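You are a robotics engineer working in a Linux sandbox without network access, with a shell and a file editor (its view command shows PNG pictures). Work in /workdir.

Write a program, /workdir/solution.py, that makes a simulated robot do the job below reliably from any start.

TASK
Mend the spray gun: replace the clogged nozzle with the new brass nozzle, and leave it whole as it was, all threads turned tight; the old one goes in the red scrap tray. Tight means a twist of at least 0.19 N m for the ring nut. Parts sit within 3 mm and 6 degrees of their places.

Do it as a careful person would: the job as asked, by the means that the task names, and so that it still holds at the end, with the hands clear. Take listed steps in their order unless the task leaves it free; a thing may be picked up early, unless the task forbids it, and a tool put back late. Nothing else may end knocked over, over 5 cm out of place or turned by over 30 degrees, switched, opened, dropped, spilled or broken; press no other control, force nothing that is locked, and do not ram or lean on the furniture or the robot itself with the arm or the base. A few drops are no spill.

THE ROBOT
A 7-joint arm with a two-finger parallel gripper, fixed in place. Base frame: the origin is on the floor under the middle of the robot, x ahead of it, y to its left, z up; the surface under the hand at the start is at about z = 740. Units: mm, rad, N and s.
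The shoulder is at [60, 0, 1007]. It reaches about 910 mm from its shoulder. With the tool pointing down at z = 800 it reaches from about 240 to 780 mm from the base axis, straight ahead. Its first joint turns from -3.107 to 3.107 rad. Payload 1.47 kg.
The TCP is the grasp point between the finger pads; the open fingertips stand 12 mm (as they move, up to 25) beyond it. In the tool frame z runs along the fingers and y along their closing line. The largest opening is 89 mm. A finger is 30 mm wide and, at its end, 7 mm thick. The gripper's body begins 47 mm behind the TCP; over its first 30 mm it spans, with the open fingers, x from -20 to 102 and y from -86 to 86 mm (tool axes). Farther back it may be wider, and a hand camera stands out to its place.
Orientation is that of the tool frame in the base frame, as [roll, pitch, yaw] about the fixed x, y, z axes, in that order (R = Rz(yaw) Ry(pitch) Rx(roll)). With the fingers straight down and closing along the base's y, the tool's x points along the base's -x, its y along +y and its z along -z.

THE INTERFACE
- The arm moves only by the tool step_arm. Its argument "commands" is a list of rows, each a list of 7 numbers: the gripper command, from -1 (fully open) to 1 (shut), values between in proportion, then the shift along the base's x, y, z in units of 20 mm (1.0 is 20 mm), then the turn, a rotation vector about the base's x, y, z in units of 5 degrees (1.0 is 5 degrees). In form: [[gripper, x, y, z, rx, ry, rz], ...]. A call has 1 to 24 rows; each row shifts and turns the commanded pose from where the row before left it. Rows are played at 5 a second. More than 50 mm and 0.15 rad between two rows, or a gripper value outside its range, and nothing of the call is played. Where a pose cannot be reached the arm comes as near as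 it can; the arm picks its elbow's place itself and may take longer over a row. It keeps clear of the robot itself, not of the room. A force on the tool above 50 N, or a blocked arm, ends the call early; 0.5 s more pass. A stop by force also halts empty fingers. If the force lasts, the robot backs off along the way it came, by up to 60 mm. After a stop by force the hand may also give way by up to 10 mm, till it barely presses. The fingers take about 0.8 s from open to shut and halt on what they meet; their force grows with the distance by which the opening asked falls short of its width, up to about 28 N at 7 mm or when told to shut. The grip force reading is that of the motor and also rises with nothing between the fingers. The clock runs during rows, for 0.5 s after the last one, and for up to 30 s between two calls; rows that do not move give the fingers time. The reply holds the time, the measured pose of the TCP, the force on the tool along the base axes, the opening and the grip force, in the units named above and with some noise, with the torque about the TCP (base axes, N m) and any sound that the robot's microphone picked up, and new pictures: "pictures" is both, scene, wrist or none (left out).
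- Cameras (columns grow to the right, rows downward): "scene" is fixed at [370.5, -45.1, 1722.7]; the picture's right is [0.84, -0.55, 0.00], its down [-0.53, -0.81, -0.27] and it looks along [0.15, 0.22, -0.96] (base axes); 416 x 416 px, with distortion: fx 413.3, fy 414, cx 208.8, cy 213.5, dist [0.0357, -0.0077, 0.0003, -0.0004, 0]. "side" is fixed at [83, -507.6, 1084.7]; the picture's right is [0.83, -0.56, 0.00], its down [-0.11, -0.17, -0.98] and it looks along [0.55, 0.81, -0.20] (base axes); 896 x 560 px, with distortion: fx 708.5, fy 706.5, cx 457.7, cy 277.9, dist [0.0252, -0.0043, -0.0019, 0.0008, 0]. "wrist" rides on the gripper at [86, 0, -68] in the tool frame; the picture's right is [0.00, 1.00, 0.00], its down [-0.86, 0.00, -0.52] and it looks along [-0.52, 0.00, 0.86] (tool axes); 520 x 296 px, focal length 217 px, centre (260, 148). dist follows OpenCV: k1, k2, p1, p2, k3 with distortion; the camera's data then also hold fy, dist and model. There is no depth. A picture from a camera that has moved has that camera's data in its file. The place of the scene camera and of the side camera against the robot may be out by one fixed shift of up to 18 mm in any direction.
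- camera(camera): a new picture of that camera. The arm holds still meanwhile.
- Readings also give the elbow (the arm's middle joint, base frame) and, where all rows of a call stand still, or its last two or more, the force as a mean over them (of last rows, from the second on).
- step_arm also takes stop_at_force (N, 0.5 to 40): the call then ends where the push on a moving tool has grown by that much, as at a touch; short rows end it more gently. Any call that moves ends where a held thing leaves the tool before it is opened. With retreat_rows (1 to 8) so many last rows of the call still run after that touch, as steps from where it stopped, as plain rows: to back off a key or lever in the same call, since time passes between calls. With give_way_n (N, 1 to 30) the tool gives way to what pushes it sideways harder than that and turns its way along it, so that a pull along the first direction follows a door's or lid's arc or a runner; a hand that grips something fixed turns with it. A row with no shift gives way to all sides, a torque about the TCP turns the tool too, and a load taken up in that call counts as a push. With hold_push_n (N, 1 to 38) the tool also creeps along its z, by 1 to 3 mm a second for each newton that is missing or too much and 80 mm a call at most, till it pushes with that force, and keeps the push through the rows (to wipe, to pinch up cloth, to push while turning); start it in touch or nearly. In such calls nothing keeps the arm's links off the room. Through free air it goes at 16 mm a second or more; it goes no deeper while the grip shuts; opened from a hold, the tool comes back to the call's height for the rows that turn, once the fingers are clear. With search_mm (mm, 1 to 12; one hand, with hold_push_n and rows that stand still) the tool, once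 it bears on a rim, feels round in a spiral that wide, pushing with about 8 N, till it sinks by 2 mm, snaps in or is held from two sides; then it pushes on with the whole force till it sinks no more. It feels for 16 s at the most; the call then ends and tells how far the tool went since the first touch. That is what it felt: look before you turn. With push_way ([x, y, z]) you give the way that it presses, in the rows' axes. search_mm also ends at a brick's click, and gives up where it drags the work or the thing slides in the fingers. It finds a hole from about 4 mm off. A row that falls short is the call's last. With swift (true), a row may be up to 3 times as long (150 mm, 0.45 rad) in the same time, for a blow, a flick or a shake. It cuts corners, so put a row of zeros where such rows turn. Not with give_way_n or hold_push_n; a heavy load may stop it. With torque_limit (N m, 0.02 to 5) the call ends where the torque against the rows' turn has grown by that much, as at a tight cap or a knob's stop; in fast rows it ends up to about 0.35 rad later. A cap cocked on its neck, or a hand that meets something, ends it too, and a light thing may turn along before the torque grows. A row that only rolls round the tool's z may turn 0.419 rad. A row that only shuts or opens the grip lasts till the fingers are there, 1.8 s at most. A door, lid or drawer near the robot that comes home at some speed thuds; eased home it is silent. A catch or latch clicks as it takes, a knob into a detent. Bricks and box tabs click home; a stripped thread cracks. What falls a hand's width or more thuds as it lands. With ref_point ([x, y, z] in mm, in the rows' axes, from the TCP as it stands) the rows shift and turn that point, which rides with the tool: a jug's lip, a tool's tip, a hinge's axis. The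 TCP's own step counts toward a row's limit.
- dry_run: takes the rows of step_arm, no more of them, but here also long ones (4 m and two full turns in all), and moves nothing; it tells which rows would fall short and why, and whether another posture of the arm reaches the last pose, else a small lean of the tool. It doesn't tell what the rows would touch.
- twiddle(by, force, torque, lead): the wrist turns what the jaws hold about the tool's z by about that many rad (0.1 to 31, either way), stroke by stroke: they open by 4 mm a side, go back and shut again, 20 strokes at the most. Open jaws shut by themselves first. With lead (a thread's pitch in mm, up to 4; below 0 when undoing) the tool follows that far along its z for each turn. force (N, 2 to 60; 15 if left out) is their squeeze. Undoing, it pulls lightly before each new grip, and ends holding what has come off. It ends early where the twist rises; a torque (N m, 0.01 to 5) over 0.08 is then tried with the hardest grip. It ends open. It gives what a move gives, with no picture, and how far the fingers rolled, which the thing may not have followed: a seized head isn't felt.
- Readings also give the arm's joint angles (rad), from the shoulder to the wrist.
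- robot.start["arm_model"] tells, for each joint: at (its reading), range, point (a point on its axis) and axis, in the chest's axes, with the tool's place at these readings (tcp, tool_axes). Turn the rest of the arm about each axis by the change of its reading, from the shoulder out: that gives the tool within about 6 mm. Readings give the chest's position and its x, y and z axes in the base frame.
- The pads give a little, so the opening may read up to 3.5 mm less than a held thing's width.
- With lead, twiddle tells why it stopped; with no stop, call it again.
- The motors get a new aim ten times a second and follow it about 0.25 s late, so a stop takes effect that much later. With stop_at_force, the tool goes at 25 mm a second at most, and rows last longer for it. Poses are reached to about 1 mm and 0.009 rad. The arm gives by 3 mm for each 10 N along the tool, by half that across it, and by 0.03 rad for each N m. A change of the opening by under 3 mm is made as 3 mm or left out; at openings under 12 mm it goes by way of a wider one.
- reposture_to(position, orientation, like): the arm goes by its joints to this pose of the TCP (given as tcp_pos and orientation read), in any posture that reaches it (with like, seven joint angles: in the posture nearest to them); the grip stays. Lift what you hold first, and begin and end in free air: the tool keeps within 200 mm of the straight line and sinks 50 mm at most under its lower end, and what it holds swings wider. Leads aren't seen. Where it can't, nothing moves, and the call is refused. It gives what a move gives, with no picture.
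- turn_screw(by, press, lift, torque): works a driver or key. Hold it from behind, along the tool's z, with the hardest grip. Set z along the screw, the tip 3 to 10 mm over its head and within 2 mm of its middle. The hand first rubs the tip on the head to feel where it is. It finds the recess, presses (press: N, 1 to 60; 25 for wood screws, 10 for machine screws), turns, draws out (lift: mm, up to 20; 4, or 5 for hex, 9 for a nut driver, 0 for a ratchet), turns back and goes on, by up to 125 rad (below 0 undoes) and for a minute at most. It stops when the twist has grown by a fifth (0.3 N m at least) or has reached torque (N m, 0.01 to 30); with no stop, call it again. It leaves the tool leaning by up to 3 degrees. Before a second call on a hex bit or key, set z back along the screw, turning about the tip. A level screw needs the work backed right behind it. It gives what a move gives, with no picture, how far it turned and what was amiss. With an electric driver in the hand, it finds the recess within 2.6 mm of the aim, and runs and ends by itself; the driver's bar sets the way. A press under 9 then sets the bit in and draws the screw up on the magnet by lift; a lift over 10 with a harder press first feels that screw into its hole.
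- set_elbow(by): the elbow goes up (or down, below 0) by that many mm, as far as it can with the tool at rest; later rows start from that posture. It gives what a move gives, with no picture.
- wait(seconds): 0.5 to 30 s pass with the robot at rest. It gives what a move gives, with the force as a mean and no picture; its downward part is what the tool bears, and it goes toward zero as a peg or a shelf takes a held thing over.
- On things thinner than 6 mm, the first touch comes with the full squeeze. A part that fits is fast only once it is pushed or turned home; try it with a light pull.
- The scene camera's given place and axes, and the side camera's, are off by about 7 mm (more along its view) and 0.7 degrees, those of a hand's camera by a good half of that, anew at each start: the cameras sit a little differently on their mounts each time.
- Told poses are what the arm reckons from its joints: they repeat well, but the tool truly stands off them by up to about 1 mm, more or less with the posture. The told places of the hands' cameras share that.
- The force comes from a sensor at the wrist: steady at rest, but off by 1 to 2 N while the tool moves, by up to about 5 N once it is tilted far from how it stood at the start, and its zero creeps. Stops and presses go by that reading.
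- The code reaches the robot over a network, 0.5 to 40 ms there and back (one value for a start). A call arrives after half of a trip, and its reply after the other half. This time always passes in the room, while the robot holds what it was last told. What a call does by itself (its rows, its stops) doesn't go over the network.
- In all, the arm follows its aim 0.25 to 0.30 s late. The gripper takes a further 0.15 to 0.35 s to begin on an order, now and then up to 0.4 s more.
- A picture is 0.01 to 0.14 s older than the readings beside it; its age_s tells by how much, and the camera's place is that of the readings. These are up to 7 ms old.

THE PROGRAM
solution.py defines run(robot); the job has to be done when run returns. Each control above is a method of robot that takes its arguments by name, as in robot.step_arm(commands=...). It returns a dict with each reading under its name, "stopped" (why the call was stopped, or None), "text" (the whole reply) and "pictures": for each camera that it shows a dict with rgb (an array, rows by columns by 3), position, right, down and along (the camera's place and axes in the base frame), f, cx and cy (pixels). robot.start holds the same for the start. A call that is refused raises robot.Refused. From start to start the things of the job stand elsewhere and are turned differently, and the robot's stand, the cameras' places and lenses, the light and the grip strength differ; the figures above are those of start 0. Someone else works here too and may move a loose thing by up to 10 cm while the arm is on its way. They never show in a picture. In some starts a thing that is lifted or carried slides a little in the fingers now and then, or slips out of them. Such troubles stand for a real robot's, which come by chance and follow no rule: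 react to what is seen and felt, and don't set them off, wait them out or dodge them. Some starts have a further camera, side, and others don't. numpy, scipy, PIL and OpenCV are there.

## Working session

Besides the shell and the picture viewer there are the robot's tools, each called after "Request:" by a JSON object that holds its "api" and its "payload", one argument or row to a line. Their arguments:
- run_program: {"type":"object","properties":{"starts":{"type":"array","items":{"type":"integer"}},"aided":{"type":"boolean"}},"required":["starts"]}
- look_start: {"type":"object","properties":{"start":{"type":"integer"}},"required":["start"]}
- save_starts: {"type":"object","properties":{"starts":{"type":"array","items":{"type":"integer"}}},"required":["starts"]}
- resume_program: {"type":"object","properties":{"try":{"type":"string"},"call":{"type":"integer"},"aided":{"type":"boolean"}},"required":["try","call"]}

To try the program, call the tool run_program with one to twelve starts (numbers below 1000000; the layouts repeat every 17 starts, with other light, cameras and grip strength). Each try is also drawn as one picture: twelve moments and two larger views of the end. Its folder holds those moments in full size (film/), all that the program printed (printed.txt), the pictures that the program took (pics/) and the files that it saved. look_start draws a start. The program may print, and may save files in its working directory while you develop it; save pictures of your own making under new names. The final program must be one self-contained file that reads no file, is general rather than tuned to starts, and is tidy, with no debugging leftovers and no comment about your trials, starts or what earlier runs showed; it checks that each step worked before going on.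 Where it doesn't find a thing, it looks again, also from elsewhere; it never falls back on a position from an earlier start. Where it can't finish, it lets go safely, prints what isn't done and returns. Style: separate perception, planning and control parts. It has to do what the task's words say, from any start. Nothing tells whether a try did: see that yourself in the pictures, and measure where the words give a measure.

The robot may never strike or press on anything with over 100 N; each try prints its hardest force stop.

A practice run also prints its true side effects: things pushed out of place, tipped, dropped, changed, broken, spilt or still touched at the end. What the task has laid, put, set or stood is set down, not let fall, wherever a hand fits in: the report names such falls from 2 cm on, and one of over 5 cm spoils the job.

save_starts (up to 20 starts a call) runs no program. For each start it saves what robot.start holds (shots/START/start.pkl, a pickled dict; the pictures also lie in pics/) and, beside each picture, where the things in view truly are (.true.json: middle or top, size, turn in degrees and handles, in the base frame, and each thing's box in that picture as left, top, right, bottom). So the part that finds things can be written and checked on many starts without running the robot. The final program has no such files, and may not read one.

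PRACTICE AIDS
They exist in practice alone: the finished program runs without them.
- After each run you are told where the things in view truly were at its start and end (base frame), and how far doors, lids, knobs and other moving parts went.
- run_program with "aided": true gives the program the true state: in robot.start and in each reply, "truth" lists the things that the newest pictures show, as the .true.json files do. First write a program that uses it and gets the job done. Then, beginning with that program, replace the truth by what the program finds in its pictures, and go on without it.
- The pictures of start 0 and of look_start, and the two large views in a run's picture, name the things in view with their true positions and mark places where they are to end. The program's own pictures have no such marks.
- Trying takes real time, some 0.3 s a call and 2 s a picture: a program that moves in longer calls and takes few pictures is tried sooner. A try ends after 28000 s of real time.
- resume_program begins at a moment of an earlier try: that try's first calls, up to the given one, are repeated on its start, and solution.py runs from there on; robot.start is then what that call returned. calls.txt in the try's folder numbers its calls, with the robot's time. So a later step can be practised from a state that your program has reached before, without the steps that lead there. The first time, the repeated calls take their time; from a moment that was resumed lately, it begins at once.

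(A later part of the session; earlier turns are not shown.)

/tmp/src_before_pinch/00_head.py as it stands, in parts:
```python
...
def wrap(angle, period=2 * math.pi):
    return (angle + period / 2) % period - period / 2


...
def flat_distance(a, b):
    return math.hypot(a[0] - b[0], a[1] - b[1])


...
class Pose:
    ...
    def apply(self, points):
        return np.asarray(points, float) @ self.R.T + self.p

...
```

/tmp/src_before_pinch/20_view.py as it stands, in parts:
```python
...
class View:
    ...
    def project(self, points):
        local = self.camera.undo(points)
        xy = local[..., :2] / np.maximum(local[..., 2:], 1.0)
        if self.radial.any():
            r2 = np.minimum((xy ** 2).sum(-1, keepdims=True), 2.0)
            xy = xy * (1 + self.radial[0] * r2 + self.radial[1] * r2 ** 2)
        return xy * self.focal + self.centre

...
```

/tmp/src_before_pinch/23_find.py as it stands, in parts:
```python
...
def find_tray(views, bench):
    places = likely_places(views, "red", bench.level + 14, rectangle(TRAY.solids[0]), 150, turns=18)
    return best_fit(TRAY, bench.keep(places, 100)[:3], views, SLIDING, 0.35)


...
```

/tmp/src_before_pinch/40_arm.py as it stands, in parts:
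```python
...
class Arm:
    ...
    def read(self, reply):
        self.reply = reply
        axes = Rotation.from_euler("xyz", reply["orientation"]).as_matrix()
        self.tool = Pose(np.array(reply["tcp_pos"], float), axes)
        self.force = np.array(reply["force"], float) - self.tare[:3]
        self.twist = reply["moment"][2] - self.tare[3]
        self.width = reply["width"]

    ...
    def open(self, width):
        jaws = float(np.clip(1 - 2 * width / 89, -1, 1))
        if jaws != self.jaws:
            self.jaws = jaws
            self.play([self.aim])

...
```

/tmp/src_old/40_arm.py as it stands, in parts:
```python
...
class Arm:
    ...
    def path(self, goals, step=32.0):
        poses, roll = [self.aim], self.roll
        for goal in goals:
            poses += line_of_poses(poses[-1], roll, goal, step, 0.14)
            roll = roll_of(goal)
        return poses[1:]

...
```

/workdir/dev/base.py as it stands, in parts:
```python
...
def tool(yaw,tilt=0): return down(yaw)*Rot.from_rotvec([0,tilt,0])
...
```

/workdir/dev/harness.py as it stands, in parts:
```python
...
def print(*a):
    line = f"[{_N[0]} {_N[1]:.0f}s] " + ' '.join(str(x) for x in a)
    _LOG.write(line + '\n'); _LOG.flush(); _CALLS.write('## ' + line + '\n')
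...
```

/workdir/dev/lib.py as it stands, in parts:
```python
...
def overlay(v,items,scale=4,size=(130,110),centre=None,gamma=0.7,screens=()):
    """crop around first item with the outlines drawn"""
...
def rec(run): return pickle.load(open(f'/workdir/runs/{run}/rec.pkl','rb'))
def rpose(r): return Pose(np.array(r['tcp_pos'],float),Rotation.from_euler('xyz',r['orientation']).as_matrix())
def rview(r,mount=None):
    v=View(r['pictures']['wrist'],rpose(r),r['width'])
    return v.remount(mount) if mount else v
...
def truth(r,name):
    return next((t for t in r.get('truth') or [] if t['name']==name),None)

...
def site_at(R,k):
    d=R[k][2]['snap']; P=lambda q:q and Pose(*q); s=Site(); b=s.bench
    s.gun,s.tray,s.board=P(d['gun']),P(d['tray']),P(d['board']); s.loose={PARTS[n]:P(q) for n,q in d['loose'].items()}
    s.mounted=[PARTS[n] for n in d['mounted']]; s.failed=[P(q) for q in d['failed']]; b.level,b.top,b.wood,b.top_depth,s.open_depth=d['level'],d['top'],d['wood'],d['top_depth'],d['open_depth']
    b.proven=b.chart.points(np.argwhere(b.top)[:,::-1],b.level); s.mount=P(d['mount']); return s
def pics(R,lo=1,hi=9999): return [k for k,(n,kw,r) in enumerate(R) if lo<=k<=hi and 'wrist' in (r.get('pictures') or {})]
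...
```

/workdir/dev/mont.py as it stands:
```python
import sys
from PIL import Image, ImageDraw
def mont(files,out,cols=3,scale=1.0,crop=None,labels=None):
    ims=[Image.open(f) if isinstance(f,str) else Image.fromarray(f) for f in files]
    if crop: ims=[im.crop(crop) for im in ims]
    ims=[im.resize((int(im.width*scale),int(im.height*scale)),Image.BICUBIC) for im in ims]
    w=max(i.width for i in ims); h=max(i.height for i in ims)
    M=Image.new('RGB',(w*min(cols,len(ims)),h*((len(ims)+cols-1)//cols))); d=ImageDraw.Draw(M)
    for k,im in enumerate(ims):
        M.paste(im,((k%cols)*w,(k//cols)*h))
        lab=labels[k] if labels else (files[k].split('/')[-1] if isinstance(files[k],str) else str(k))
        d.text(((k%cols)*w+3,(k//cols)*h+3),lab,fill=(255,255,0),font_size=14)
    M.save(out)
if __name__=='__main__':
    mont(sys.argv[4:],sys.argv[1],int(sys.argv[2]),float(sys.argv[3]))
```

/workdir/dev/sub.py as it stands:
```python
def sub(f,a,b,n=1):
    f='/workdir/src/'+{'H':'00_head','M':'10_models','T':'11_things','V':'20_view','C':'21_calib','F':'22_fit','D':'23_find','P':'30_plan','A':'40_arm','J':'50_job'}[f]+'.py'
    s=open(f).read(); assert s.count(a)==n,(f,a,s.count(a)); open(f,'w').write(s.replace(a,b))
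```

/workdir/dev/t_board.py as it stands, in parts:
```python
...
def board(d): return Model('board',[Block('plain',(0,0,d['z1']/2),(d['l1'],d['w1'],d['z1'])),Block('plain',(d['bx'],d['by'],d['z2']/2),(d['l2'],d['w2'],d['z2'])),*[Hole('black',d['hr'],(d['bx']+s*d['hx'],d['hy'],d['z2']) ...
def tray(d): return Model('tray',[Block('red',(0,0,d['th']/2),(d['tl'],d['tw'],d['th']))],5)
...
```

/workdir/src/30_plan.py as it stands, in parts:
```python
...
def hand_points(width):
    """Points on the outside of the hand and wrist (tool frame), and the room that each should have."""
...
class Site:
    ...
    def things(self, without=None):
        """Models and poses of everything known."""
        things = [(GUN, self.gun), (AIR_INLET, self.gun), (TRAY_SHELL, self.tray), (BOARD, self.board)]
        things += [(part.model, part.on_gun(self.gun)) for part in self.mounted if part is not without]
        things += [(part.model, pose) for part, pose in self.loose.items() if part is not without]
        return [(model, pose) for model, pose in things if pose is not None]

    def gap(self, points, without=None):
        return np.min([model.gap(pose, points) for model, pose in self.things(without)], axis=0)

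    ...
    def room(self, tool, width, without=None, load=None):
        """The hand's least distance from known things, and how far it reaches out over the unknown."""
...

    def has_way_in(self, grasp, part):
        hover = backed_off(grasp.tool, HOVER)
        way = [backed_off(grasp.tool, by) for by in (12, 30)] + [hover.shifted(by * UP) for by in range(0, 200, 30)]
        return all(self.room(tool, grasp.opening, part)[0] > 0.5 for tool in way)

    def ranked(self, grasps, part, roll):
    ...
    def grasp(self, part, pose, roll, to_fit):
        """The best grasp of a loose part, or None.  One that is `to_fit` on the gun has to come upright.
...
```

```bash
cd /workdir && for s in 79 80 82 83; do echo == $s; grep -E "STAG|FREED|putting|Error|pick moving" runs/027_start$s/log.txt | sed 's/; putting that right//' | cut -c1-130; done; cat > /tmp/a.py <<'E'
import sys; sys.path.insert(0,'/workdir/dev')
from lib import *
for s in (79,80,82,83):
    R=rec(f'027_start{s}'); last=None; print(s)
    for k,(n,kw,r) in enumerate(R):
        t=truth(r,'gun scrap')
        if t:
            p=np.array(t.get('top') or t.get('centre'))
            if last is not None and np.linalg.norm(p-last)>5: print('  ',k,last,p,r.get('tcp_pos'),r.get('width'),r['snap']['load'] and r['snap']['load'][0])
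            last=p
E
python3 /tmp/a.py | head -50
```

```text
== 79
[79 155s] the air cap has slipped out
[90 190s] pick moving brass nozzle [ 0.2 -0.2  0. ] 0.55 0.78 0 36.0000000000001 [14.8  0. ]
[95 199s] the brass nozzle has slipped out
[102 216s] pick moving brass nozzle [ 0.3 -0.4  0. ] 0.57 0.82 0 36.00000000000005 [15.9  0. ]
[108 226s] the brass nozzle has slipped out
[119 253s] pick moving brass nozzle [0.1 0.2 0. ] 0.79 0.3 36 36.00000000000003 [52.2 20.5]
[136 291s] STAGED brass nozzle (7, array([ 305., -163.,   11.]), 90)
[143 304s] pick moving brass nozzle [ 1.7 -0.9  0. ] 0.52 0.23 0 50.17802995600255 [4.5 0. ]
[155 327s] FREED brass nozzle
[158 338s] pick moving air cap [-0.2  0.3  0. ] 0.61 2.01 0 46.50000000000005 [14.2  0. ]
[174 368s] STAGED air cap (18, array([-228., -151.,   18.]), 97)
[181 389s] pick moving air cap [0.2 0.2 0. ] 0.54 0.8 0 46.50000000000007 [3.6 0. ]
[194 411s] FREED air cap
[197 427s] pick moving brass nozzle [ 0.1 -0.3  0. ] 0.72 0.76 0 36.00000000000002 [55.1  0. ]
[213 458s] STAGED brass nozzle (7, array([ 231., -100.,   11.]), 90)
[220 475s] pick moving brass nozzle [-0.3  0.2  0. ] 0.58 0.12 0 36.0 [4.2 0. ]
[232 502s] FREED brass nozzle
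[235 513s] pick moving brass nozzle [-0.3 -0.   0. ] 0.5 0.69 0 36.000000000000014 [53.4  0. ]
[242 529s] the brass nozzle has slipped out
[253 561s] pick moving brass nozzle [-0.6  0.6  0. ] 0.76 -0.11 36 51.48934590455447 [8. 0.]
[260 576s] the brass nozzle didn't come to stand where it should
[295 677s] the brass nozzle has slipped out
[306 706s] pick moving brass nozzle [-1.1  0.   0. ] 0.8 0.56 0 36.000000000000014 [63.9 54.3]
[322 740s] STAGED brass nozzle (8, array([ 272., -159.,   11.]), 90)
[329 757s] pick moving brass nozzle [-0.2 -1.1  0. ] 0.55 1.55 0 35.99999999999997 [1.2 0. ]
[341 777s] FREED brass nozzle
[344 790s] pick moving air cap [-0. -0.  0.] 0.58 0.79 0 46.50000000000001 [60.  0.]
[362 830s] STAGED air cap (18, array([-183., -161.,   17.]), 100)
[369 851s] pick moving air cap [-0.3  0.5  0. ] 0.67 -2.23 0 46.50000000000003 [2.7 0. ]
[372 857s] the fingers met something on the way to the air cap
[379 877s] pick moving air cap [0.3 0.1 0. ] 0.53 0.92 0 46.49999999999989 [2.8 0. ]
[382 883s] the fingers met something on the way to the air cap
[389 902s] pick moving air cap [-0.1  0.1  0. ] 0.49 -0.39 0 57.07007337693352 [5. 0.]
[394 911s] the jaws didn't shut on the air cap
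[401 933s] pick moving air cap [-0.3 -0.1  0. ] 0.38 -0.66 0 57.049453395960434 [16.1  0. ]
[413 955s] FREED air cap
[416 970s] pick moving brass nozzle [ 0.4 -0.6  0. ] 0.61 1.56 0 36.00000000000003 [44.8  0. ]
[433 1004s] STAGED brass nozzle (9, array([ 280., -161.,   11.]), 90)
[440 1021s] pick moving brass nozzle [ 0.1 -1.7  0. ] 0.53 1.76 0 35.99999999999997 [3.5 0. ]
[452 1041s] FREED brass nozzle
== 80
[91 184s] the hand didn't get to its place
[177 399s] the brass nozzle has slipped out
[199 451s] pick moving brass nozzle [-0.3  0.   0. ] 0.61 2.06 0 35.99999999999993 [57.8 55.1]
[216 492s] STAGED brass nozzle (7, array([-206.,   41.,   11.]), 90)
[223 507s] pick moving brass nozzle [-0.3 -0.1  0. ] 0.53 -0.7 0 51.37494053747824 [6.9 0. ]
[235 528s] FREED brass nozzle
[244 550s] the air cap has slipped out
[266 612s] pick moving air cap [0.3 0.3 0. ] 0.57 -0.42 20 46.499999999999986 [25.1  0. ]
[282 645s] STAGED air cap (19, array([130., -70.,  18.]), 97)
[289 667s] pick moving air cap [-0.2  0.3  0. ] 0.54 1.87 0 52.89396956812643 [4.4 0. ]
[292 673s] the fingers met something on the way to the air cap
[299 695s] pick moving air cap [ 0.3 -0.4  0. ] 0.5 -1.28 0 52.891110622980776 [4. 0.]
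[302 700s] the fingers met something on the way to the air cap
[309 721s] pick moving air cap [-0.2  0.4  0. ] 0.53 1.85 0 52.893386959666216 [4.3 0. ]
[321 744s] FREED air cap
[324 759s] pick moving brass nozzle [-0.3 -0.3  0. ] 0.7 0.46 0 36.0 [58.6  0. ]
[341 797s] STAGED brass nozzle (11, array([ 26., -63.,  11.]), 90)
[345 804s] NOT FREED brass nozzle there is no room to take the brass nozzle
[348 816s] pick moving air cap [ 0.2 -0.3  0. ] 0.58 1.74 0 46.49999999999999 [39.8  0. ]
[366 858s] STAGED air cap (17, array([212., -46.,  18.]), 97)
[373 878s] pick moving air cap [ 0.5 -0.7  0. ] 0.67 -1.26 0 53.681188153985936 [0.7 0. ]
[380 897s] the air cap has slipped out
[402 949s] pick moving air cap [ 0.1 -0.1  0. ] 0.64 -0.05 36 55.634136764247685 [15.6  0. ]
[414 974s] FREED air cap
== 82
[90 165s] the fingers met something on the way to the brass nozzle
[105 198s] staging: moved
[122 238s] pick moving brass nozzle [-0.4  0.   0. ] 0.6 -0.38 0 35.99999999999998 [55.7  0. ]
[141 278s] STAGED brass nozzle (11, array([ 78., -63.,  11.]), 90)
[148 292s] pick moving brass nozzle [0. 0. 0.] None -0.21 0 50.17081242317542 [1.7 0. ]
[148 292s] the brass nozzle isn't where it was
[155 310s] pick moving brass nozzle [-0.5  0.5  0. ] 0.62 -0.22 36 50.25673756011126 [0.9 0. ]
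[170 346s] FREED brass nozzle
[189 396s] pick moving air cap [0.  0.1 0. ] 0.66 -0.79 0 46.49999999999996 [21.8  0. ]
[206 432s] STAGED air cap (18, array([252., -38.,  17.]), 98)
[213 454s] pick moving air cap [0.1 0.6 0. ] 0.61 -0.12 36 55.16672878765222 [3.7 0. ]
[218 464s] the jaws didn't shut on the air cap
[228 496s] pick moving air cap [-0.2 -3.4  0. ] 0.33 1.13 0 59.57161111045878 [4.9 0. ]
[240 521s] FREED air cap
[243 538s] pick moving brass nozzle [-0.   0.7  0. ] 0.67 -1.91 0 36.00000000000003 [55.5  0. ]
[260 572s] STAGED brass nozzle (8, array([-171.,  -19.,   11.]), 90)
[267 589s] pick moving brass nozzle [-1.  -0.5  0. ] 0.53 -0.16 -20 51.303682482249556 [6.2 0. ]
[279 612s] FREED brass nozzle
[282 622s] pick moving brass nozzle [-0.1  0.   0. ] 0.49 -0.55 0 36.0 [33.6  0. ]
[299 656s] STAGED brass nozzle (14, array([88., 65., 11.]), 90)
[306 670s] pick moving brass nozzle [ 0.  -0.1  0. ] 0.63 -0.18 0 51.30376027541083 [6.8 0. ]
[318 694s] FREED brass nozzle
[321 705s] pick moving air cap [ 0.1 -0.4  0. ] 0.36 1.5 0 46.499999999999964 [33.  0.]
[324 710s] the fingers met something on the way to the air cap
[331 732s] pick moving air cap [-0.4 -0.8  0. ] 0.53 -1.63 0 46.49999999999998 [33.1  0. ]
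[334 737s] the fingers met something on the way to the air cap
[341 760s] pick moving air cap [0. 0. 0.] None 1.47 -20 46.49999999999995 [24.7  0. ]
[341 760s] the air cap isn't where it was
[347 782s] pick moving air cap [ 0.5 -0.4  0. ] 0.5 -1.66 20 46.49999999999995 [24.7  0. ]
[350 786s] the fingers met something on the way to the air cap
[358 813s] pick moving air cap [-0.1  0.2  0. ] 0.51 1.52 20 46.50000000000003 [27.1  0. ]
[361 818s] the fingers met something on the way to the air cap
[367 841s] pick moving air cap [-0.6 -2.1  0. ] 0.47 -1.63 -20 46.50000000000003 [28.4  0. ]
[370 846s] the fingers met something on the way to the air cap
[377 867s] pick moving air cap [0. 0. 0.] None 1.44 -20 46.500000000000014 [23.3  0. ]
[377 867s] the air cap isn't where it was
[384 889s] pick moving air cap [ 0.1 -0.5  0. ] 0.51 -1.69 20 46.499999999999986 [23.1  0. ]
[387 893s] the fingers met something on the way to the air cap
[395 917s] pick moving air cap [-0.1  0.3  0. ] 0.34 1.5 0 46.499999999999964 [33.8  0. ]
[404 935s] the air cap has slipped out
[417 971s] pick moving air cap [-0.7  0.9  0. ] 0.58 1.68 -20 52.824843477175655 [5.3 0. ]
[434 1007s] STAGED air cap (17, array([210.,  75.,  18.]), 97)
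[441 1028s] pick moving air cap [-0.   0.2  0. ] 0.59 -0.51 0 52.892579045694355 [3.9 0. ]
[454 1054s] FREED air cap
[457 1066s] pick moving brass nozzle [-0.  -0.1  0. ] 0.59 1.07 0 35.999999999999986 [33.3  0. ]
[477 1111s] STAGED brass nozzle (6, array([280., -40.,  11.]), 90)
[484 1124s] pick moving brass nozzle [0.1 0.2 0. ] 0.75 0.03 0 50.63860152637926 [7.1 0. ]
[496 1147s] FREED brass nozzle
== 83
[100 200s] pick moving brass nozzle [-0.1 -0.3  0. ] 0.51 -0.03 0 36.0 [65.1  0. ]
[117 235s] STAGED brass nozzle (8, array([-199.,   52.,   11.]), 90)
[124 249s] pick moving brass nozzle [-0.4 -0.4  0. ] 0.51 -0.35 0 50.63698584205243 [8.3 0. ]
[136 270s] FREED brass nozzle
[144 288s] the jaws didn't shut on the air cap
[165 348s] pick moving air cap [0.1 0.3 0. ] 0.6 -1.68 0 46.50000000000004 [69.  0.]
[181 378s] STAGED air cap (17, array([ 106., -159.,   17.]), 100)
[188 399s] pick moving air cap [0.1 0.1 0. ] 0.48 0.36 0 46.500000000000014 [0.7 0. ]
[200 425s] FREED air cap
[203 440s] pick moving brass nozzle [0. 0. 0.] None 1.16 0 36.00000000000004 [64.3  0. ]
[203 440s] the brass nozzle isn't where it was
[214 468s] pick moving brass nozzle [-0.3 -0.1  0. ] 0.7 -0.33 0 36.0 [65.7  0. ]
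[230 501s] STAGED brass nozzle (12, array([104., -64.,  11.]), 90)
[238 522s] pick moving brass nozzle [0.6 0.  0. ] 0.62 -2.23 0 51.3828212571065 [7. 0.]
[250 545s] FREED brass nozzle
[253 554s] pick moving brass nozzle [-0.  0.  0.] 0.7 1.37 0 36.0 [53.1  0. ]
[269 589s] STAGED brass nozzle (10, array([-237.,  146.,   11.]), 90)
[276 604s] pick moving brass nozzle [0.3 0.1 0. ] 0.5 1.06 0 50.80356099202974 [3.6 0. ]
[288 626s] FREED brass nozzle
[291 638s] pick moving air cap [-0.  -0.5  0. ] 0.6 -0.62 0 46.499999999999964 [60.3  0. ]
[298 656s] the air cap didn't come to stand where it should
[422 1008s] STAGING FAILED the air cap can't be found
79
   209 [ 653. -129.  744.] [ 653. -138.  744.] [646.2, -43.1, 769.5] 0.0 None
   224 [ 654. -137.  744.] [ 654. -137.  794.] [645.9, -67.9, 822.6] 24.4 brass nozzle
   225 [ 654. -137.  794.] [ 556. -106.  774.] [515.2, -49.8, 802.4] 24.4 brass nozzle
   226 [ 556. -106.  774.] [ 557. -106.  744.] [516.0, -49.6, 772.5] 24.4 brass nozzle
   240 [ 560. -103.  744.] [ 560. -103.  794.] [515.7, -49.8, 819.9] 24.4 brass nozzle
   241 [ 560. -103.  794.] [686.  43. 775.] [631.0, 66.8, 799.9] 29.5 brass nozzle
   242 [686.  43. 775.] [685.  48. 772.] [632.9, 76.2, 800.6] 36.4 None
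   243 [685.  48. 772.] [670.  52. 754.] [631.0, 67.8, 845.7] 35.5 None
   255 [670.  52. 754.] [664.  34. 753.] [641.7, 148.7, 770.7] 51.6 None
80
   172 [533. -62. 744.] [532. -54. 744.] [465.1, -159.5, 1096.5] 0.0 brass nozzle
   376 [528. -55. 744.] [533. -57. 744.] [592.8, -20.5, 774.1] 41.5 None
   377 [533. -57. 744.] [533. -57. 792.] [592.2, -21.0, 822.5] 41.5 air cap
   378 [533. -57. 792.] [465. 301. 862.] [413.7, 294.5, 898.3] 2.9 air cap
   379 [465. 301. 862.] [465. 300. 767.] [413.4, 294.4, 802.6] 2.9 air cap
   380 [465. 300. 767.] [465. 299. 753.] [413.7, 294.2, 802.9] 53.5 None
82
   232 [551. -79. 744.] [551. -78. 792.] [478.0, -63.3, 820.2] 44.7 air cap
   233 [551. -78. 792.] [487. -66. 777.] [414.5, -51.3, 805.3] 44.7 air cap
   234 [487. -66. 777.] [488. -67. 744.] [414.9, -51.6, 770.3] 44.3 air cap
   398 [485. -64. 744.] [482. -51. 744.] [411.8, -60.0, 773.8] 35.3 None
   399 [482. -51. 744.] [482. -51. 792.] [411.5, -60.0, 822.7] 35.3 air cap
   400 [482. -51. 792.] [468.  79. 773.] [414.2, 96.8, 802.2] 31.3 air cap
   402 [468.  79. 772.] [468. 134. 770.] [420.2, 109.3, 804.7] 3.1 air cap
   403 [468. 134. 770.] [469. 133. 762.] [420.5, 107.8, 794.3] 3.1 air cap
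   404 [469. 133. 762.] [470. 132. 755.] [422.0, 107.7, 794.2] 46.0 None
83
   192 [ 619. -284.  744.] [ 618. -283.  792.] [605.8, -209.6, 821.4] 36.7 air cap
   193 [ 618. -283.  792.] [ 410. -279.  772.] [468.7, -231.6, 801.3] 36.7 air cap
   194 [ 410. -279.  772.] [ 410. -278.  744.] [468.6, -231.8, 772.0] 36.7 air cap
   295 [ 409. -276.  744.] [ 409. -276.  793.] [467.7, -228.0, 823.1] 37.2 air cap
   296 [ 409. -276.  793.] [617. 154. 771.] [542.2, 162.9, 802.3] 36.0 air cap
   298 [617. 154. 767.] [617. 154. 791.] [542.3, 162.3, 821.4] 36.0 air cap
   299 [617. 154. 791.] [ 511. -283.  814.] [466.2, -223.7, 844.5] 35.5 air cap
   301 [ 511. -283.  813.] [ 401. -259.  813.] [465.7, -223.8, 843.9] 35.5 air cap
   303 [ 401. -259.  813.] [ 400. -259.  997.] [465.6, -223.7, 1028.4] 35.5 air cap
   304 [ 400. -259.  997.] [ 352. -200. 1042.] [383.1, -269.5, 1069.1] 35.5 air cap
   306 [ 352. -200. 1042.] [ 349. -192. 1037.] [422.6, -199.8, 1069.3] 35.5 air cap
   308 [ 349. -191. 1037.] [ 403. -274. 1043.] [422.2, -199.4, 1068.5] 35.5 air cap
   310 [ 403. -274. 1044.] [ 471. -256. 1037.] [422.7, -199.8, 1069.0] 35.5 air cap
   312 [ 471. -256. 1037.] [ 524.  -87. 1041.] [461.1, -129.3, 1068.6] 35.5 air cap
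   314 [ 524.  -87. 1041.] [611. 438. 898.] [574.2, 373.2, 929.0] 35.5 air cap
   315 [611. 438. 898.] [611. 438. 813.] [573.8, 373.0, 843.7] 35.5 air cap
   317 [611. 438. 813.] [634. 329. 813.] [574.3, 373.4, 844.0] 35.5 air cap
   319 [634. 328. 813.] [517. 369. 938.] [450.7, 402.9, 969.3] 35.5 air cap
   321 [517. 369. 938.] [408. 342. 938.] [450.5, 403.3, 969.0] 35.5 air cap
   323 [408. 342. 938.] [518. 367. 997.] [566.3, 423.7, 1028.3] 35.5 air cap
   325 [518. 367. 998.] [628. 383. 998.] [566.0, 424.0, 1028.8] 35.5 air cap
   327 [628. 383. 998.] [646. 357. 813.] [585.8, 400.6, 844.3] 35.5 air cap
```

```bash
cd /workdir && cat > /tmp/ed.py <<'E'
exec(open('/workdir/dev/sub.py').read())
sub('P','''    def has_way_in(self, grasp, part):
''','''    def has_way_in(self, grasp, part):
        """Whether the hand can come in to a grasp, and the jaws shut on nothing else, such as the tray's wall."""
        if self.room(grasp.tool, grasp.width, part)[0] < 0.5:
            return False
''')
E
python3 /tmp/ed.py; awk -F'[][ ]' '$2>=80 && $2<=200' runs/027_start80/log.txt | cut -c1-150; grep -E "^(8[5-9]|9[0-9]|10[0-9]) " runs/027_start80/moves.txt | cut -c1-230
```

```text
[84 170s] pick turning brass nozzle [0.9 0.4 0. ] 0.66 -0.15 57 36.0 [8. 0.]
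[91 184s] the hand didn't get to its place; putting that right
[95 194s] examine brass nozzle [614.  436.4 739.5] None
[122 256s] examine brass nozzle [673.   61.  739.5] None
[126 269s] examine brass nozzle [ 214.  -161.   739.5] None
[142 303s] examine brass nozzle [202.  289.  739.5] None
[158 339s] examine brass nozzle [643.  205.  739.5] None
[162 351s] examine brass nozzle [637.  241.  739.5] None
[167 370s] untangled [1.312, 0.452, -2.278, 1.852, 0.342, 1.588, 1.185]
[169 378s] examine brass nozzle [ 214.  -128.   739.5] None
[171 389s] untangled [0.829, 0.829, -2.159, 1.812, 0.691, 1.812, -0.834]
[176 397s] untangled [-0.36, -0.258, -0.012, 1.874, -0.005, 1.52, -1.075]
[177 399s] the brass nozzle has slipped out; putting that right
[181 408s] examine brass nozzle [ 431.4 -145.7  739.5] None
[196 439s] examine brass nozzle [ 697.  -116.   739.5] 0.56
[196 439s] located brass nozzle [ 692.9 -115.   749.5] 88.2 108
[199 451s] pick moving brass nozzle [-0.3  0.   0. ] 0.61 2.06 0 35.99999999999993 [57.8 55.1]
85 step_arm n1 {} t170.4 [577.8, 415.4, 795.6] [3.136, -0.993, 0.529] F[-0.1, -0.1, 0.2] M[-0.01, 0.0, -0.02] w36.5 j7 2.361   brass [615.0, 436.0, 767.0] y94.0 t0 | air c [391.0, 275.0, 758.0] y-38.0 t0 | ring  [415.0, 150.0, 751
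86 step_arm n12 {'stop_at_force': 4.0} t173.3 [603.5, 430.3, 775.4] [3.136, -0.993, 0.529] F[0.0, 0.1, 0.2] M[-0.03, 0.01, -0.03] w36.0 j7 2.307   brass [615.0, 436.0, 767.0] y94.0 t0 | air c [391.0, 275.0, 758.0] y-38.0 t0 | ring
87 step_arm n1 {} t174.7 [603.5, 430.3, 775.5] [3.136, -0.993, 0.529] F[-0.1, 0.1, 0.3] M[-0.02, -0.01, -0.02] w21.6 j7 2.307   brass [614.0, 437.0, 767.0] y94.0 t0 | air c [391.0, 275.0, 758.0] y-38.0 t0 | ring  [415.0, 150.0, 75
88 step_arm n4 {} t176.0 [567.9, 409.2, 802.9] [3.136, -0.993, 0.529] F[0.3, -0.1, -0.7] M[0.0, 0.01, 0.01] w21.6 j7 2.388   brass [578.0, 416.0, 794.0] y94.0 t0 | air c [391.0, 275.0, 758.0] y-38.0 t0 | ring  [415.0, 150.0, 751.0
89 step_arm n8 {} t178.2 [567.5, 408.9, 1029.2] [3.138, -0.993, 0.529] F[0.3, -0.2, -1.0] M[0.03, -0.02, 0.03] w21.6 j7 1.557   brass [578.0, 415.0, 1021.0] y94.0 t0 | air c [391.0, 275.0, 758.0] y-38.0 t0 | ring  [415.0, 150.0, 7
90 step_arm n24 {} t182.8 [437.5, 375.4, 1029.7] [-3.142, 0.53, 1.056] F[0.4, 0.1, -0.2] M[-0.01, 0.03, 0.0] w21.6 j7 -0.119   brass [433.0, 369.0, 1017.0] y149.0 t87 | air c [391.0, 275.0, 758.0] y-38.0 t0 | ring  [415.0, 150.0, 
91 step_arm n3 {} t183.9 [431.6, 374.0, 1043.2] [3.14, 0.527, 1.056] F[0.5, 0.0, -0.8] M[-0.01, 0.06, -0.02] w21.6 j7 -0.185   brass [428.0, 367.0, 1030.0] y149.0 t87 | air c [391.0, 275.0, 758.0] y-38.0 t0 | ring  [415.0, 150.0, 
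92 step_arm n13 {} t187.9 [614.3, 437.0, 845.3] [-3.138, 0.0, 0.934] F[0.2, -0.2, -0.4] M[0.03, 0.03, 0.01] w21.6 j7 -0.22   brass [614.0, 437.0, 829.0] y130.0 t61 | air c [391.0, 275.0, 758.0] y-38.0 t0 | ring  [415.0, 150.0, 751
93 step_arm n1 {'pictures': 'wrist'} t188.6 [614.3, 436.8, 844.7] [-3.138, 0.002, 0.934] F[0.0, -0.1, -0.5] M[0.01, -0.01, 0.0] w21.6 j7 -0.22   brass [614.0, 437.0, 828.0] y130.0 t61 | air c [391.0, 275.0, 758.0] y-38.0 t0 | ring
94 step_arm n16 {} t192.4 [614.9, 436.7, 845.3] [-3.138, 0.002, -0.765] F[0.1, 0.3, -0.7] M[-0.05, 0.01, 0.0] w21.6 j7 1.395   brass [615.0, 437.0, 829.0] y32.0 t61 | air c [391.0, 275.0, 758.0] y-38.0 t0 | ring  [415.0, 150.0, 75
95 step_arm n1 {'pictures': 'wrist'} t193.9 [615.0, 436.1, 844.0] [-3.138, 0.002, -0.763] F[0.0, 0.1, -0.7] M[-0.01, -0.02, 0.0] w21.6 j7 1.393   brass [615.0, 437.0, 827.0] y33.0 t61 | air c [391.0, 275.0, 758.0] y-38.0 t0 | ring
96 step_arm n6 {} t205.9 [577.9, 407.5, 1028.9] [-3.138, 0.002, -0.763] F[-0.1, 0.2, -0.8] M[-0.02, -0.02, 0.0] w21.6 j7 1.401   brass [577.0, 408.0, 1012.0] y33.0 t61 | air c [391.0, 275.0, 758.0] y-38.0 t0 | ring  [415.0, 150.0,
97 step_arm n10 {} t208.5 [518.4, 258.8, 1069.7] [-3.131, -0.349, -1.735] F[0.1, -0.1, -0.9] M[0.01, 0.02, 0.0] w21.6 j7 2.269   brass [518.0, 254.0, 1054.0] y-29.0 t44 | air c [391.0, 275.0, 758.0] y-38.0 t0 | ring  [415.0, 150.0
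98 step_arm n1 {'pictures': 'wrist'} t209.2 [518.5, 259.1, 1069.5] [-3.131, -0.349, -1.733] F[0.2, -0.1, -1.0] M[0.0, 0.03, -0.01] w21.6 j7 2.267   brass [518.0, 254.0, 1053.0] y-29.0 t44 | air c [391.0, 275.0, 758.0] y-38.0 t0 | 
99 step_arm n13 {} t212.4 [469.0, 321.9, 1069.7] [-3.136, 0.178, -0.534] F[0.0, 0.0, -1.0] M[0.02, -0.01, 0.01] w21.6 j7 1.082   brass [466.0, 324.0, 1053.0] y52.0 t75 | air c [391.0, 275.0, 758.0] y-38.0 t0 | ring  [415.0, 150.0,
100 step_arm n1 {'pictures': 'wrist'} t213.1 [468.9, 321.8, 1069.3] [-3.136, 0.178, -0.536] F[0.1, 0.1, -0.7] M[-0.01, 0.0, 0.01] w21.6 j7 1.084   brass [466.0, 324.0, 1053.0] y52.0 t75 | air c [391.0, 275.0, 758.0] y-38.0 t0 | ri
101 step_arm n13 {} t216.3 [468.6, 322.0, 1069.2] [-3.14, -0.438, 0.667] F[0.0, 0.0, -0.4] M[0.0, 0.0, -0.01] w21.6 j7 0.033   brass [474.0, 326.0, 1054.0] y107.0 t39 | air c [391.0, 275.0, 758.0] y-38.0 t0 | ring  [415.0, 150.0, 
102 step_arm n1 {'pictures': 'wrist'} t217.0 [468.7, 321.8, 1069.3] [-3.14, -0.436, 0.665] F[0.0, 0.0, -0.5] M[0.0, 0.0, -0.01] w21.6 j7 0.035   brass [474.0, 326.0, 1054.0] y107.0 t39 | air c [391.0, 275.0, 758.0] y-38.0 t0 | rin
103 step_arm n13 {} t220.2 [468.9, 322.0, 1069.5] [-3.14, 0.175, 1.866] F[0.3, 0.1, -1.1] M[-0.03, 0.04, -0.01] w21.6 j7 -1.148   brass [470.0, 319.0, 1053.0] y-171.0 t74 | air c [391.0, 275.0, 758.0] y-38.0 t0 | ring  [415.0, 150
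104 step_arm n1 {'pictures': 'wrist'} t220.9 [468.8, 322.0, 1069.4] [-3.14, 0.174, 1.864] F[0.3, 0.3, -0.6] M[-0.04, 0.03, -0.01] w21.6 j7 -1.148   brass [470.0, 319.0, 1053.0] y-171.0 t74 | air c [391.0, 275.0, 758.0] y-38.0 t0 |
105 step_arm n13 {} t224.1 [419.2, 384.3, 1069.2] [-3.133, -0.352, 3.063] F[-0.2, 0.2, -0.6] M[-0.03, -0.04, 0.0] w21.6 j7 -2.36   brass [414.0, 385.0, 1053.0] y-114.0 t44 | air c [391.0, 275.0, 758.0] y-38.0 t0 | ring  [415.0, 15
106 step_arm n1 {'pictures': 'wrist'} t224.8 [419.2, 384.4, 1069.1] [-3.133, -0.351, 3.07] F[0.1, 0.0, -0.9] M[0.01, 0.01, 0.0] w21.6 j7 -2.367   brass [413.0, 385.0, 1053.0] y-114.0 t44 | air c [391.0, 275.0, 758.0] y-38.0 t0 | r
107 step_arm n1 {} t225.7 [419.2, 384.6, 1068.9] [-3.133, -0.351, 3.07] F[0.2, -0.1, -0.8] M[0.01, 0.03, 0.0] w21.6 j7 -2.367   brass [414.0, 385.0, 1053.0] y-114.0 t44 | air c [391.0, 275.0, 758.0] y-38.0 t0 | ring  [415.0, 150.0
108 step_arm n8 {} t227.9 [216.5, 502.9, 1069.5] [-3.133, -0.346, -2.761] F[0.0, 0.0, -0.7] M[0.0, -0.01, 0.01] w21.6 j7 -2.33   brass [212.0, 501.0, 1053.0] y-87.0 t46 | air c [391.0, 275.0, 758.0] y-38.0 t0 | ring  [415.0, 150.0
109 step_arm n1 {'pictures': 'wrist'} t228.6 [216.7, 502.6, 1069.3] [-3.133, -0.347, -2.763] F[-0.1, 0.1, -0.9] M[-0.01, -0.01, 0.01] w21.6 j7 -2.33   brass [212.0, 501.0, 1053.0] y-87.0 t46 | air c [391.0, 275.0, 758.0] y-38.0 t0
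```

```bash
cd /workdir && cat > /tmp/a.py <<'E'
import sys; sys.path.insert(0,'/workdir/dev')
from lib import *
ims=[]
for run,k0,k in (('027_start80',289,291),('027_start80',299,301),('027_start79',369,371),('027_start79',379,381),('027_start82',87,89)):
    R=rec(run); s=site_at(R,k0); r=R[k][2]; tool=rpose(r); print(run,k,r['tcp_pos'],r['force'],r['moment'],r['width'],(r['stopped'] or '')[:40])
    P,M=hand_points(round(r['width'])); W=tool.apply(P)
    for m,p in s.things():
        g=m.gap(p,W); 
        if g.min()<12: print('   ',m.name,g.min().round(1),P[g.argmin()],W[g.argmin()])
    print('   low',W[:,2].min()-s.level,[(t['name'][:6],t.get('centre') or t.get('top'),t['yaw'],t.get('tilt')) for t in r['truth'] if t['name'][:4] in('air ','spar','gun ')],s.board and s.board.p,s.tray.p)
    j=pics(R,1,k0)[-1]; v=rview(R[j][2],s.mount)
    ims.append(overlay(v,s.things(),scale=2,size=(260,200),centre=v.project(tool.p[None]+20*tool.axis)[0]))
cv2.imwrite('/tmp/m.png',np.vstack([np.hstack(ims[:3]),np.hstack(ims[-3:])])[...,::-1])
print(rec('027_start80')[90][2]['text'][-600:])
E
python3 /tmp/a.py
```

```text
027_start80 291 [543.4, 26.2, 787.3] [-0.1, 0.6, 0.8] [-0.1, 0.02, 0.01] 52.3 stopped in row 12: the force on the tool
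    spray gun 11.3 [-5.   26.   22.51] [569.54  30.48 764.81]
    scrap tray 7.9 [-15.   -34.    22.51] [516.67   0.4  764.77]
    air cap 6.6 [  0.   -26.    22.51] [519.01  17.24 764.78]
   low 25.232156184070732 [('air ca', [538.0, 41.0, 758.0], -172.0, 97), ('gun sc', [532.0, -54.0, 744.0], -81.0, None), ('spares', [573.0, 388.0, 751.0], -90.0, 0)] [572.   388.37 739.54] [532.26 -62.96 738.9 ]
027_start80 301 [544.2, 25.7, 787.5] [-0.1, 0.8, 0.9] [-0.15, 0.07, 0.01] 52.3 stopped in row 12: the force on the tool
    spray gun 11.6 [  5.   -26.    22.51] [570.36  29.94 765.02]
    scrap tray 7.5 [15.   34.   22.51] [517.39   0.04 764.91]
    air cap 6.1 [ 0.   26.   22.51] [519.78  16.87 764.95]
   low 25.368225939702597 [('air ca', [538.0, 41.0, 758.0], -172.0, 97), ('gun sc', [532.0, -54.0, 744.0], -81.0, None), ('spares', [573.0, 388.0, 751.0], -90.0, 0)] [572.   388.37 739.54] [532.26 -62.96 738.9 ]
027_start79 371 [544.0, 342.1, 778.6] [-0.2, -0.1, 0.3] [0.04, -0.03, 0.01] 46.0 stopped in row 12: the force on the tool
    spares board 4.3 [ 15.   -31.    23.39] [574.34 325.74 755.26]
    air cap 6.6 [  5.   -23.    23.39] [566.79 336.09 755.25]
   low 14.749517608564247 [('air ca', [544.0, 339.0, 757.0], 177.0, 100), ('gun sc', [664.0, 34.0, 753.0], -49.0, None), ('spares', [605.0, 368.0, 751.0], -97.0, 0)] [605.36 366.03 740.41] [ 647.24 -131.35  739.57]
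027_start79 381 [545.3, 341.8, 778.6] [0.0, -0.3, 0.3] [0.06, 0.0, 0.01] 46.0 stopped in row 12: the force on the tool
    spares board 3.2 [-15.    31.    23.39] [575.69 325.58 755.22]
    air cap 6.2 [  0.   -23.    23.39] [522.33 342.71 755.2 ]
   low 14.78623438824161 [('air ca', [544.0, 339.0, 757.0], 177.0, 100), ('gun sc', [664.0, 34.0, 753.0], -49.0, None), ('spares', [606.0, 368.0, 751.0], -97.0, 0)] [605.74 366.45 740.41] [ 647.24 -131.35  739.57]
027_start82 89 [541.6, 368.4, 791.9] [-0.9, -0.2, 0.1] [-0.05, -0.17, 0.04] 29.2 stopped in row 6: the force on the tool 
    spares board 0.2 [15.   14.5  24.92] [554.85 374.77 762.91]
    brass nozzle 9.8 [-10.   -14.5   24.92] [540.07 342.14 776.43]
   low 23.009255571077006 [('air ca', [365.0, 301.0, 758.0], -61.0, 0), ('gun sc', [548.0, -73.0, 744.0], -121.0, None), ('spares', [536.0, 412.0, 751.0], -72.0, 0)] [533.81 412.63 739.7 ] [546.89 -72.28 740.12]
t: 182.8
tcp_pos: [437.5, 375.4, 1029.7]
orientation: [-3.142, 0.53, 1.056]
force: [0.4, 0.1, -0.2]
moment: [-0.01, 0.03, 0.0]
width: 21.6
finger_force: 27.6
joint angles: [0.682, 0.958, 0.649, 0.469, -0.593, 2.318, -0.119]
elbow: [245.1, 191.1, 1141.2]
out of reach, approached as far as the arm can: row 19 (row 19: the arm is stretched; short by 0.0 mm and 0.052 rad)
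joints allow a turn about the tool's z of: [3.316, -2.967]
chest position: [0.1, -0.1, 1006.9]
chest axes: [[1.0, 0.0001, 0.0], [-0.0001, 1.0, 0.0001], [0.0, -0.0001, 1.0]]
```

View /tmp/m.png

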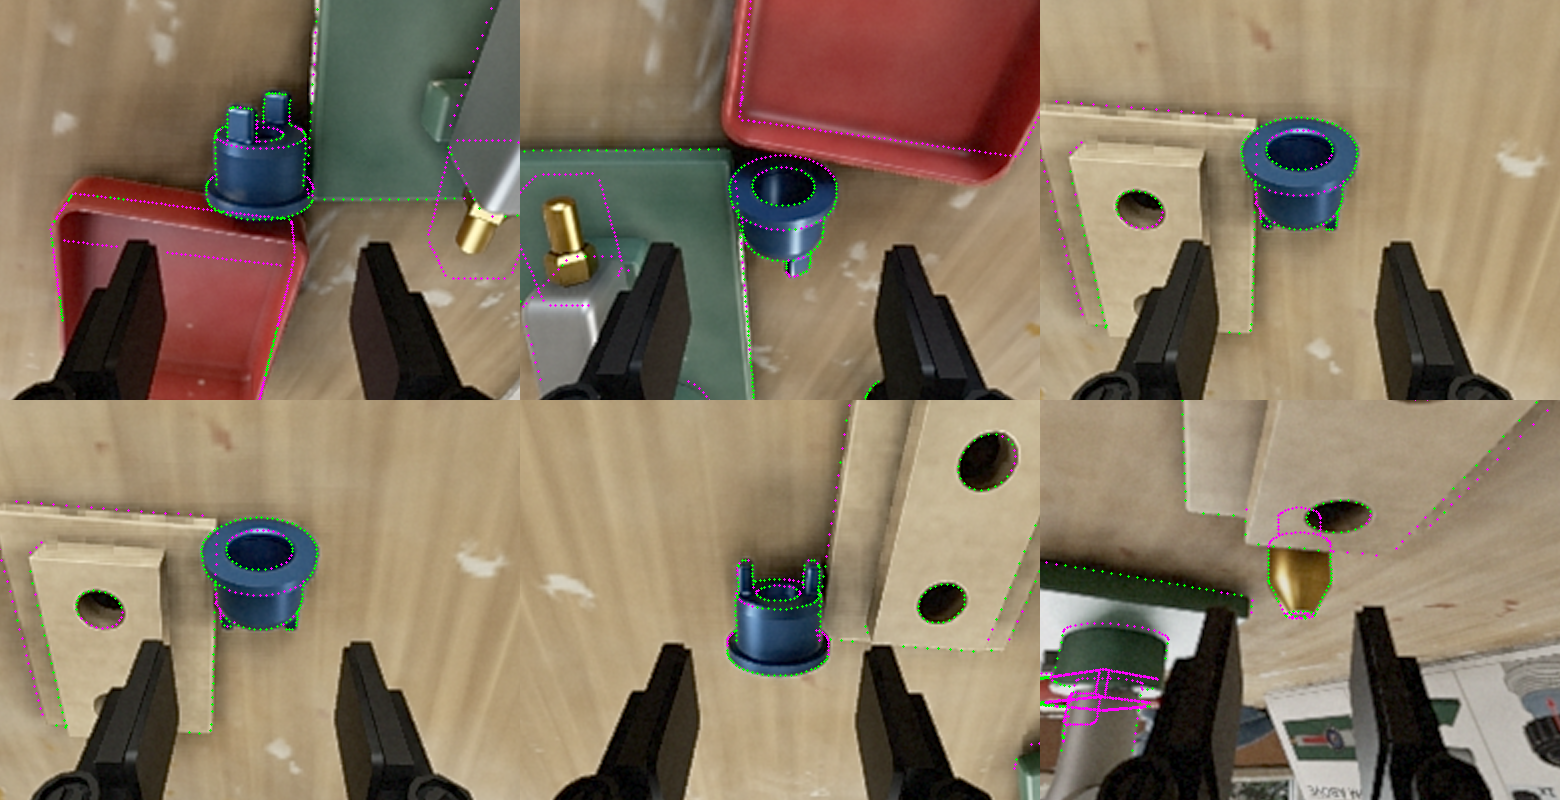

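```bash
cd /workdir && sed -n '/^class Fit/,$p' src/22_fit.py | head -70; sed -n '/^def cases/,$p' dev/lib.py; cat > /tmp/a.py <<'E'
import sys,re; sys.path.insert(0,'/workdir/dev')
from lib import *
from multiprocessing import Pool
def one(run):
    R=rec(run); out=[]; T=None; Ts={}
    for k,(n,kw,r) in enumerate(R):
        T=truth(r,'gun scrap') or T; Ts[k]=T
    for line in open(f'/workdir/runs/{run}/log.txt'):
        m=re.match(r'\[(\d+) \d+s\] examine',line)
        if m:
            k=int(m[1]); s=site_at(R,k); V=[rview(R[j][2],s.mount) for j in pics(R,1,k)[-2:]]
            f=find_tray(V,s.bench); t=Ts[k]
            if f: out.append((run,k,f.support,f.seen,flat_distance(f.pose.p,t.get('top') or t['centre']),abs(wrap(math.degrees(f.pose.yaw)-t['yaw'],180))))
    return out
runs=[os.path.basename(d) for a in ('024','026') for d in sorted(glob.glob(f'/workdir/runs/{a}_*'))]
out=[r for o in Pool(2).map(one,runs,1) for r in o]
A=np.array([r[2:] for r in out])
for lo,hi in ((0,.2),(.2,.35),(.35,.5),(.5,.7),(.7,1.1)):
    B=A[(A[:,1]>=lo)&(A[:,1]<hi)]
    if len(B): print(lo,hi,len(B),np.percentile(B[:,2],[50,90,100]),np.percentile(B[:,3],[50,90,100]))
E
python3 /tmp/a.py
```

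```text
class Fit:
    pose: Pose
    support: float   # how well the outline in view lies on edges of the right colour, 0 to 1
    seen: float      # the share of the outline that is in view


def freedom(shift=(0, 0, 0), swing=(0, 0, 0), axes=np.eye(3)):
    """The ways in which a pose may be off: one row of shift and rotation vector for each spread given."""
    ways = np.kron(np.eye(2), axes.T) * np.array([*shift, *swing], float)[:, None]
    return ways[ways.any(1)]


def fit_model(model, start, views, ways, reach=10, screens=(), pivot=18.0):
    """Moves a model from `start`, in the given ways, till its outline lies on the edges in the views."""
    centre = start.apply(pivot * UP)

    def posed(amounts):
        twist = amounts @ ways
        rotation = turn(twist[3:])
        return Pose(centre + twist[:3] + rotation @ (start.p - centre), rotation @ start.R)

    amounts = np.zeros(len(ways))
    for span in (reach, max(reach / 2, 4), 3, 3):
        pose = posed(amounts)
        evidence = [EdgeEvidence(model, pose, view, screens, math.ceil(span)) for view in views]
        evidence = [e for e in evidence if len(e.points)]
        if not evidence:
            return Fit(start, 0.0, 0.0)
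        nudges = [posed(amounts + 0.01 * way) * pose.inverse() for way in np.eye(len(ways))]
        slopes = [np.column_stack([e.shift(nudge.apply(e.points)) / 0.01 for nudge in nudges]) for e in evidence]
        step = np.zeros(len(ways))
        for blur in np.geomspace(span / 2, max(span / 6, 0.8), 10):
            matrix, vector = np.eye(len(ways)), -amounts
            for e, slope in zip(evidence, slopes):
                target, trust = e.pull(slope @ step, blur)
                weighted = slope.T * trust / blur
                matrix, vector = matrix + weighted @ slope, vector + weighted @ target
            step = np.linalg.solve(matrix, vector)
        amounts = amounts + step
    return rate(model, posed(amounts), views, screens)


def misfit(model, pose, views, screens):
    """The mean distance in pixels from the model's silhouette to the strongest edges near it."""
    offsets, trusts = [], []
    for view in views:
        edges = EdgeEvidence(model, pose, view, screens, 3)
        outer = ~model.hides(pose, view.camera.p + 500 * view.rays(edges.pixels + edges.normals), view.camera.p, 0.0)
        edges.strength **= 3
        offset, trust = edges.pull(np.zeros(len(outer)), 5.0)
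        offsets += list(np.abs(offset[outer]))
        trusts += list(trust[outer])
    return np.dot(offsets, trusts) / (sum(trusts) + 1e-9)


def rate(model, pose, views, screens=()):
    evidence = [EdgeEvidence(model, pose, view, screens, 3) for view in views]
    support = np.concatenate([e.support() for e in evidence])
    return Fit(pose, support.sum() / (len(support) + 5), len(support) / max(sum(e.total for e in evidence), 1))


def cases(kind,name=None):
    return {k:c for k,c in pickle.load(open(f'/workdir/dev/cases_{kind}.pkl','rb')).items() if name in (None,k[3])}
0.2 0.35 5 [2.01 4.75 6.1 ] [0.67 6.09 9.5 ]
0.35 0.5 4 [0.91 1.72 2.01] [0.76 0.98 1.06]
0.5 0.7 9 [1.15 2.46 2.48] [0.4  0.86 0.9 ]
0.7 1.1 5 [1.61 2.39 2.81] [0.79 1.46 1.89]
```

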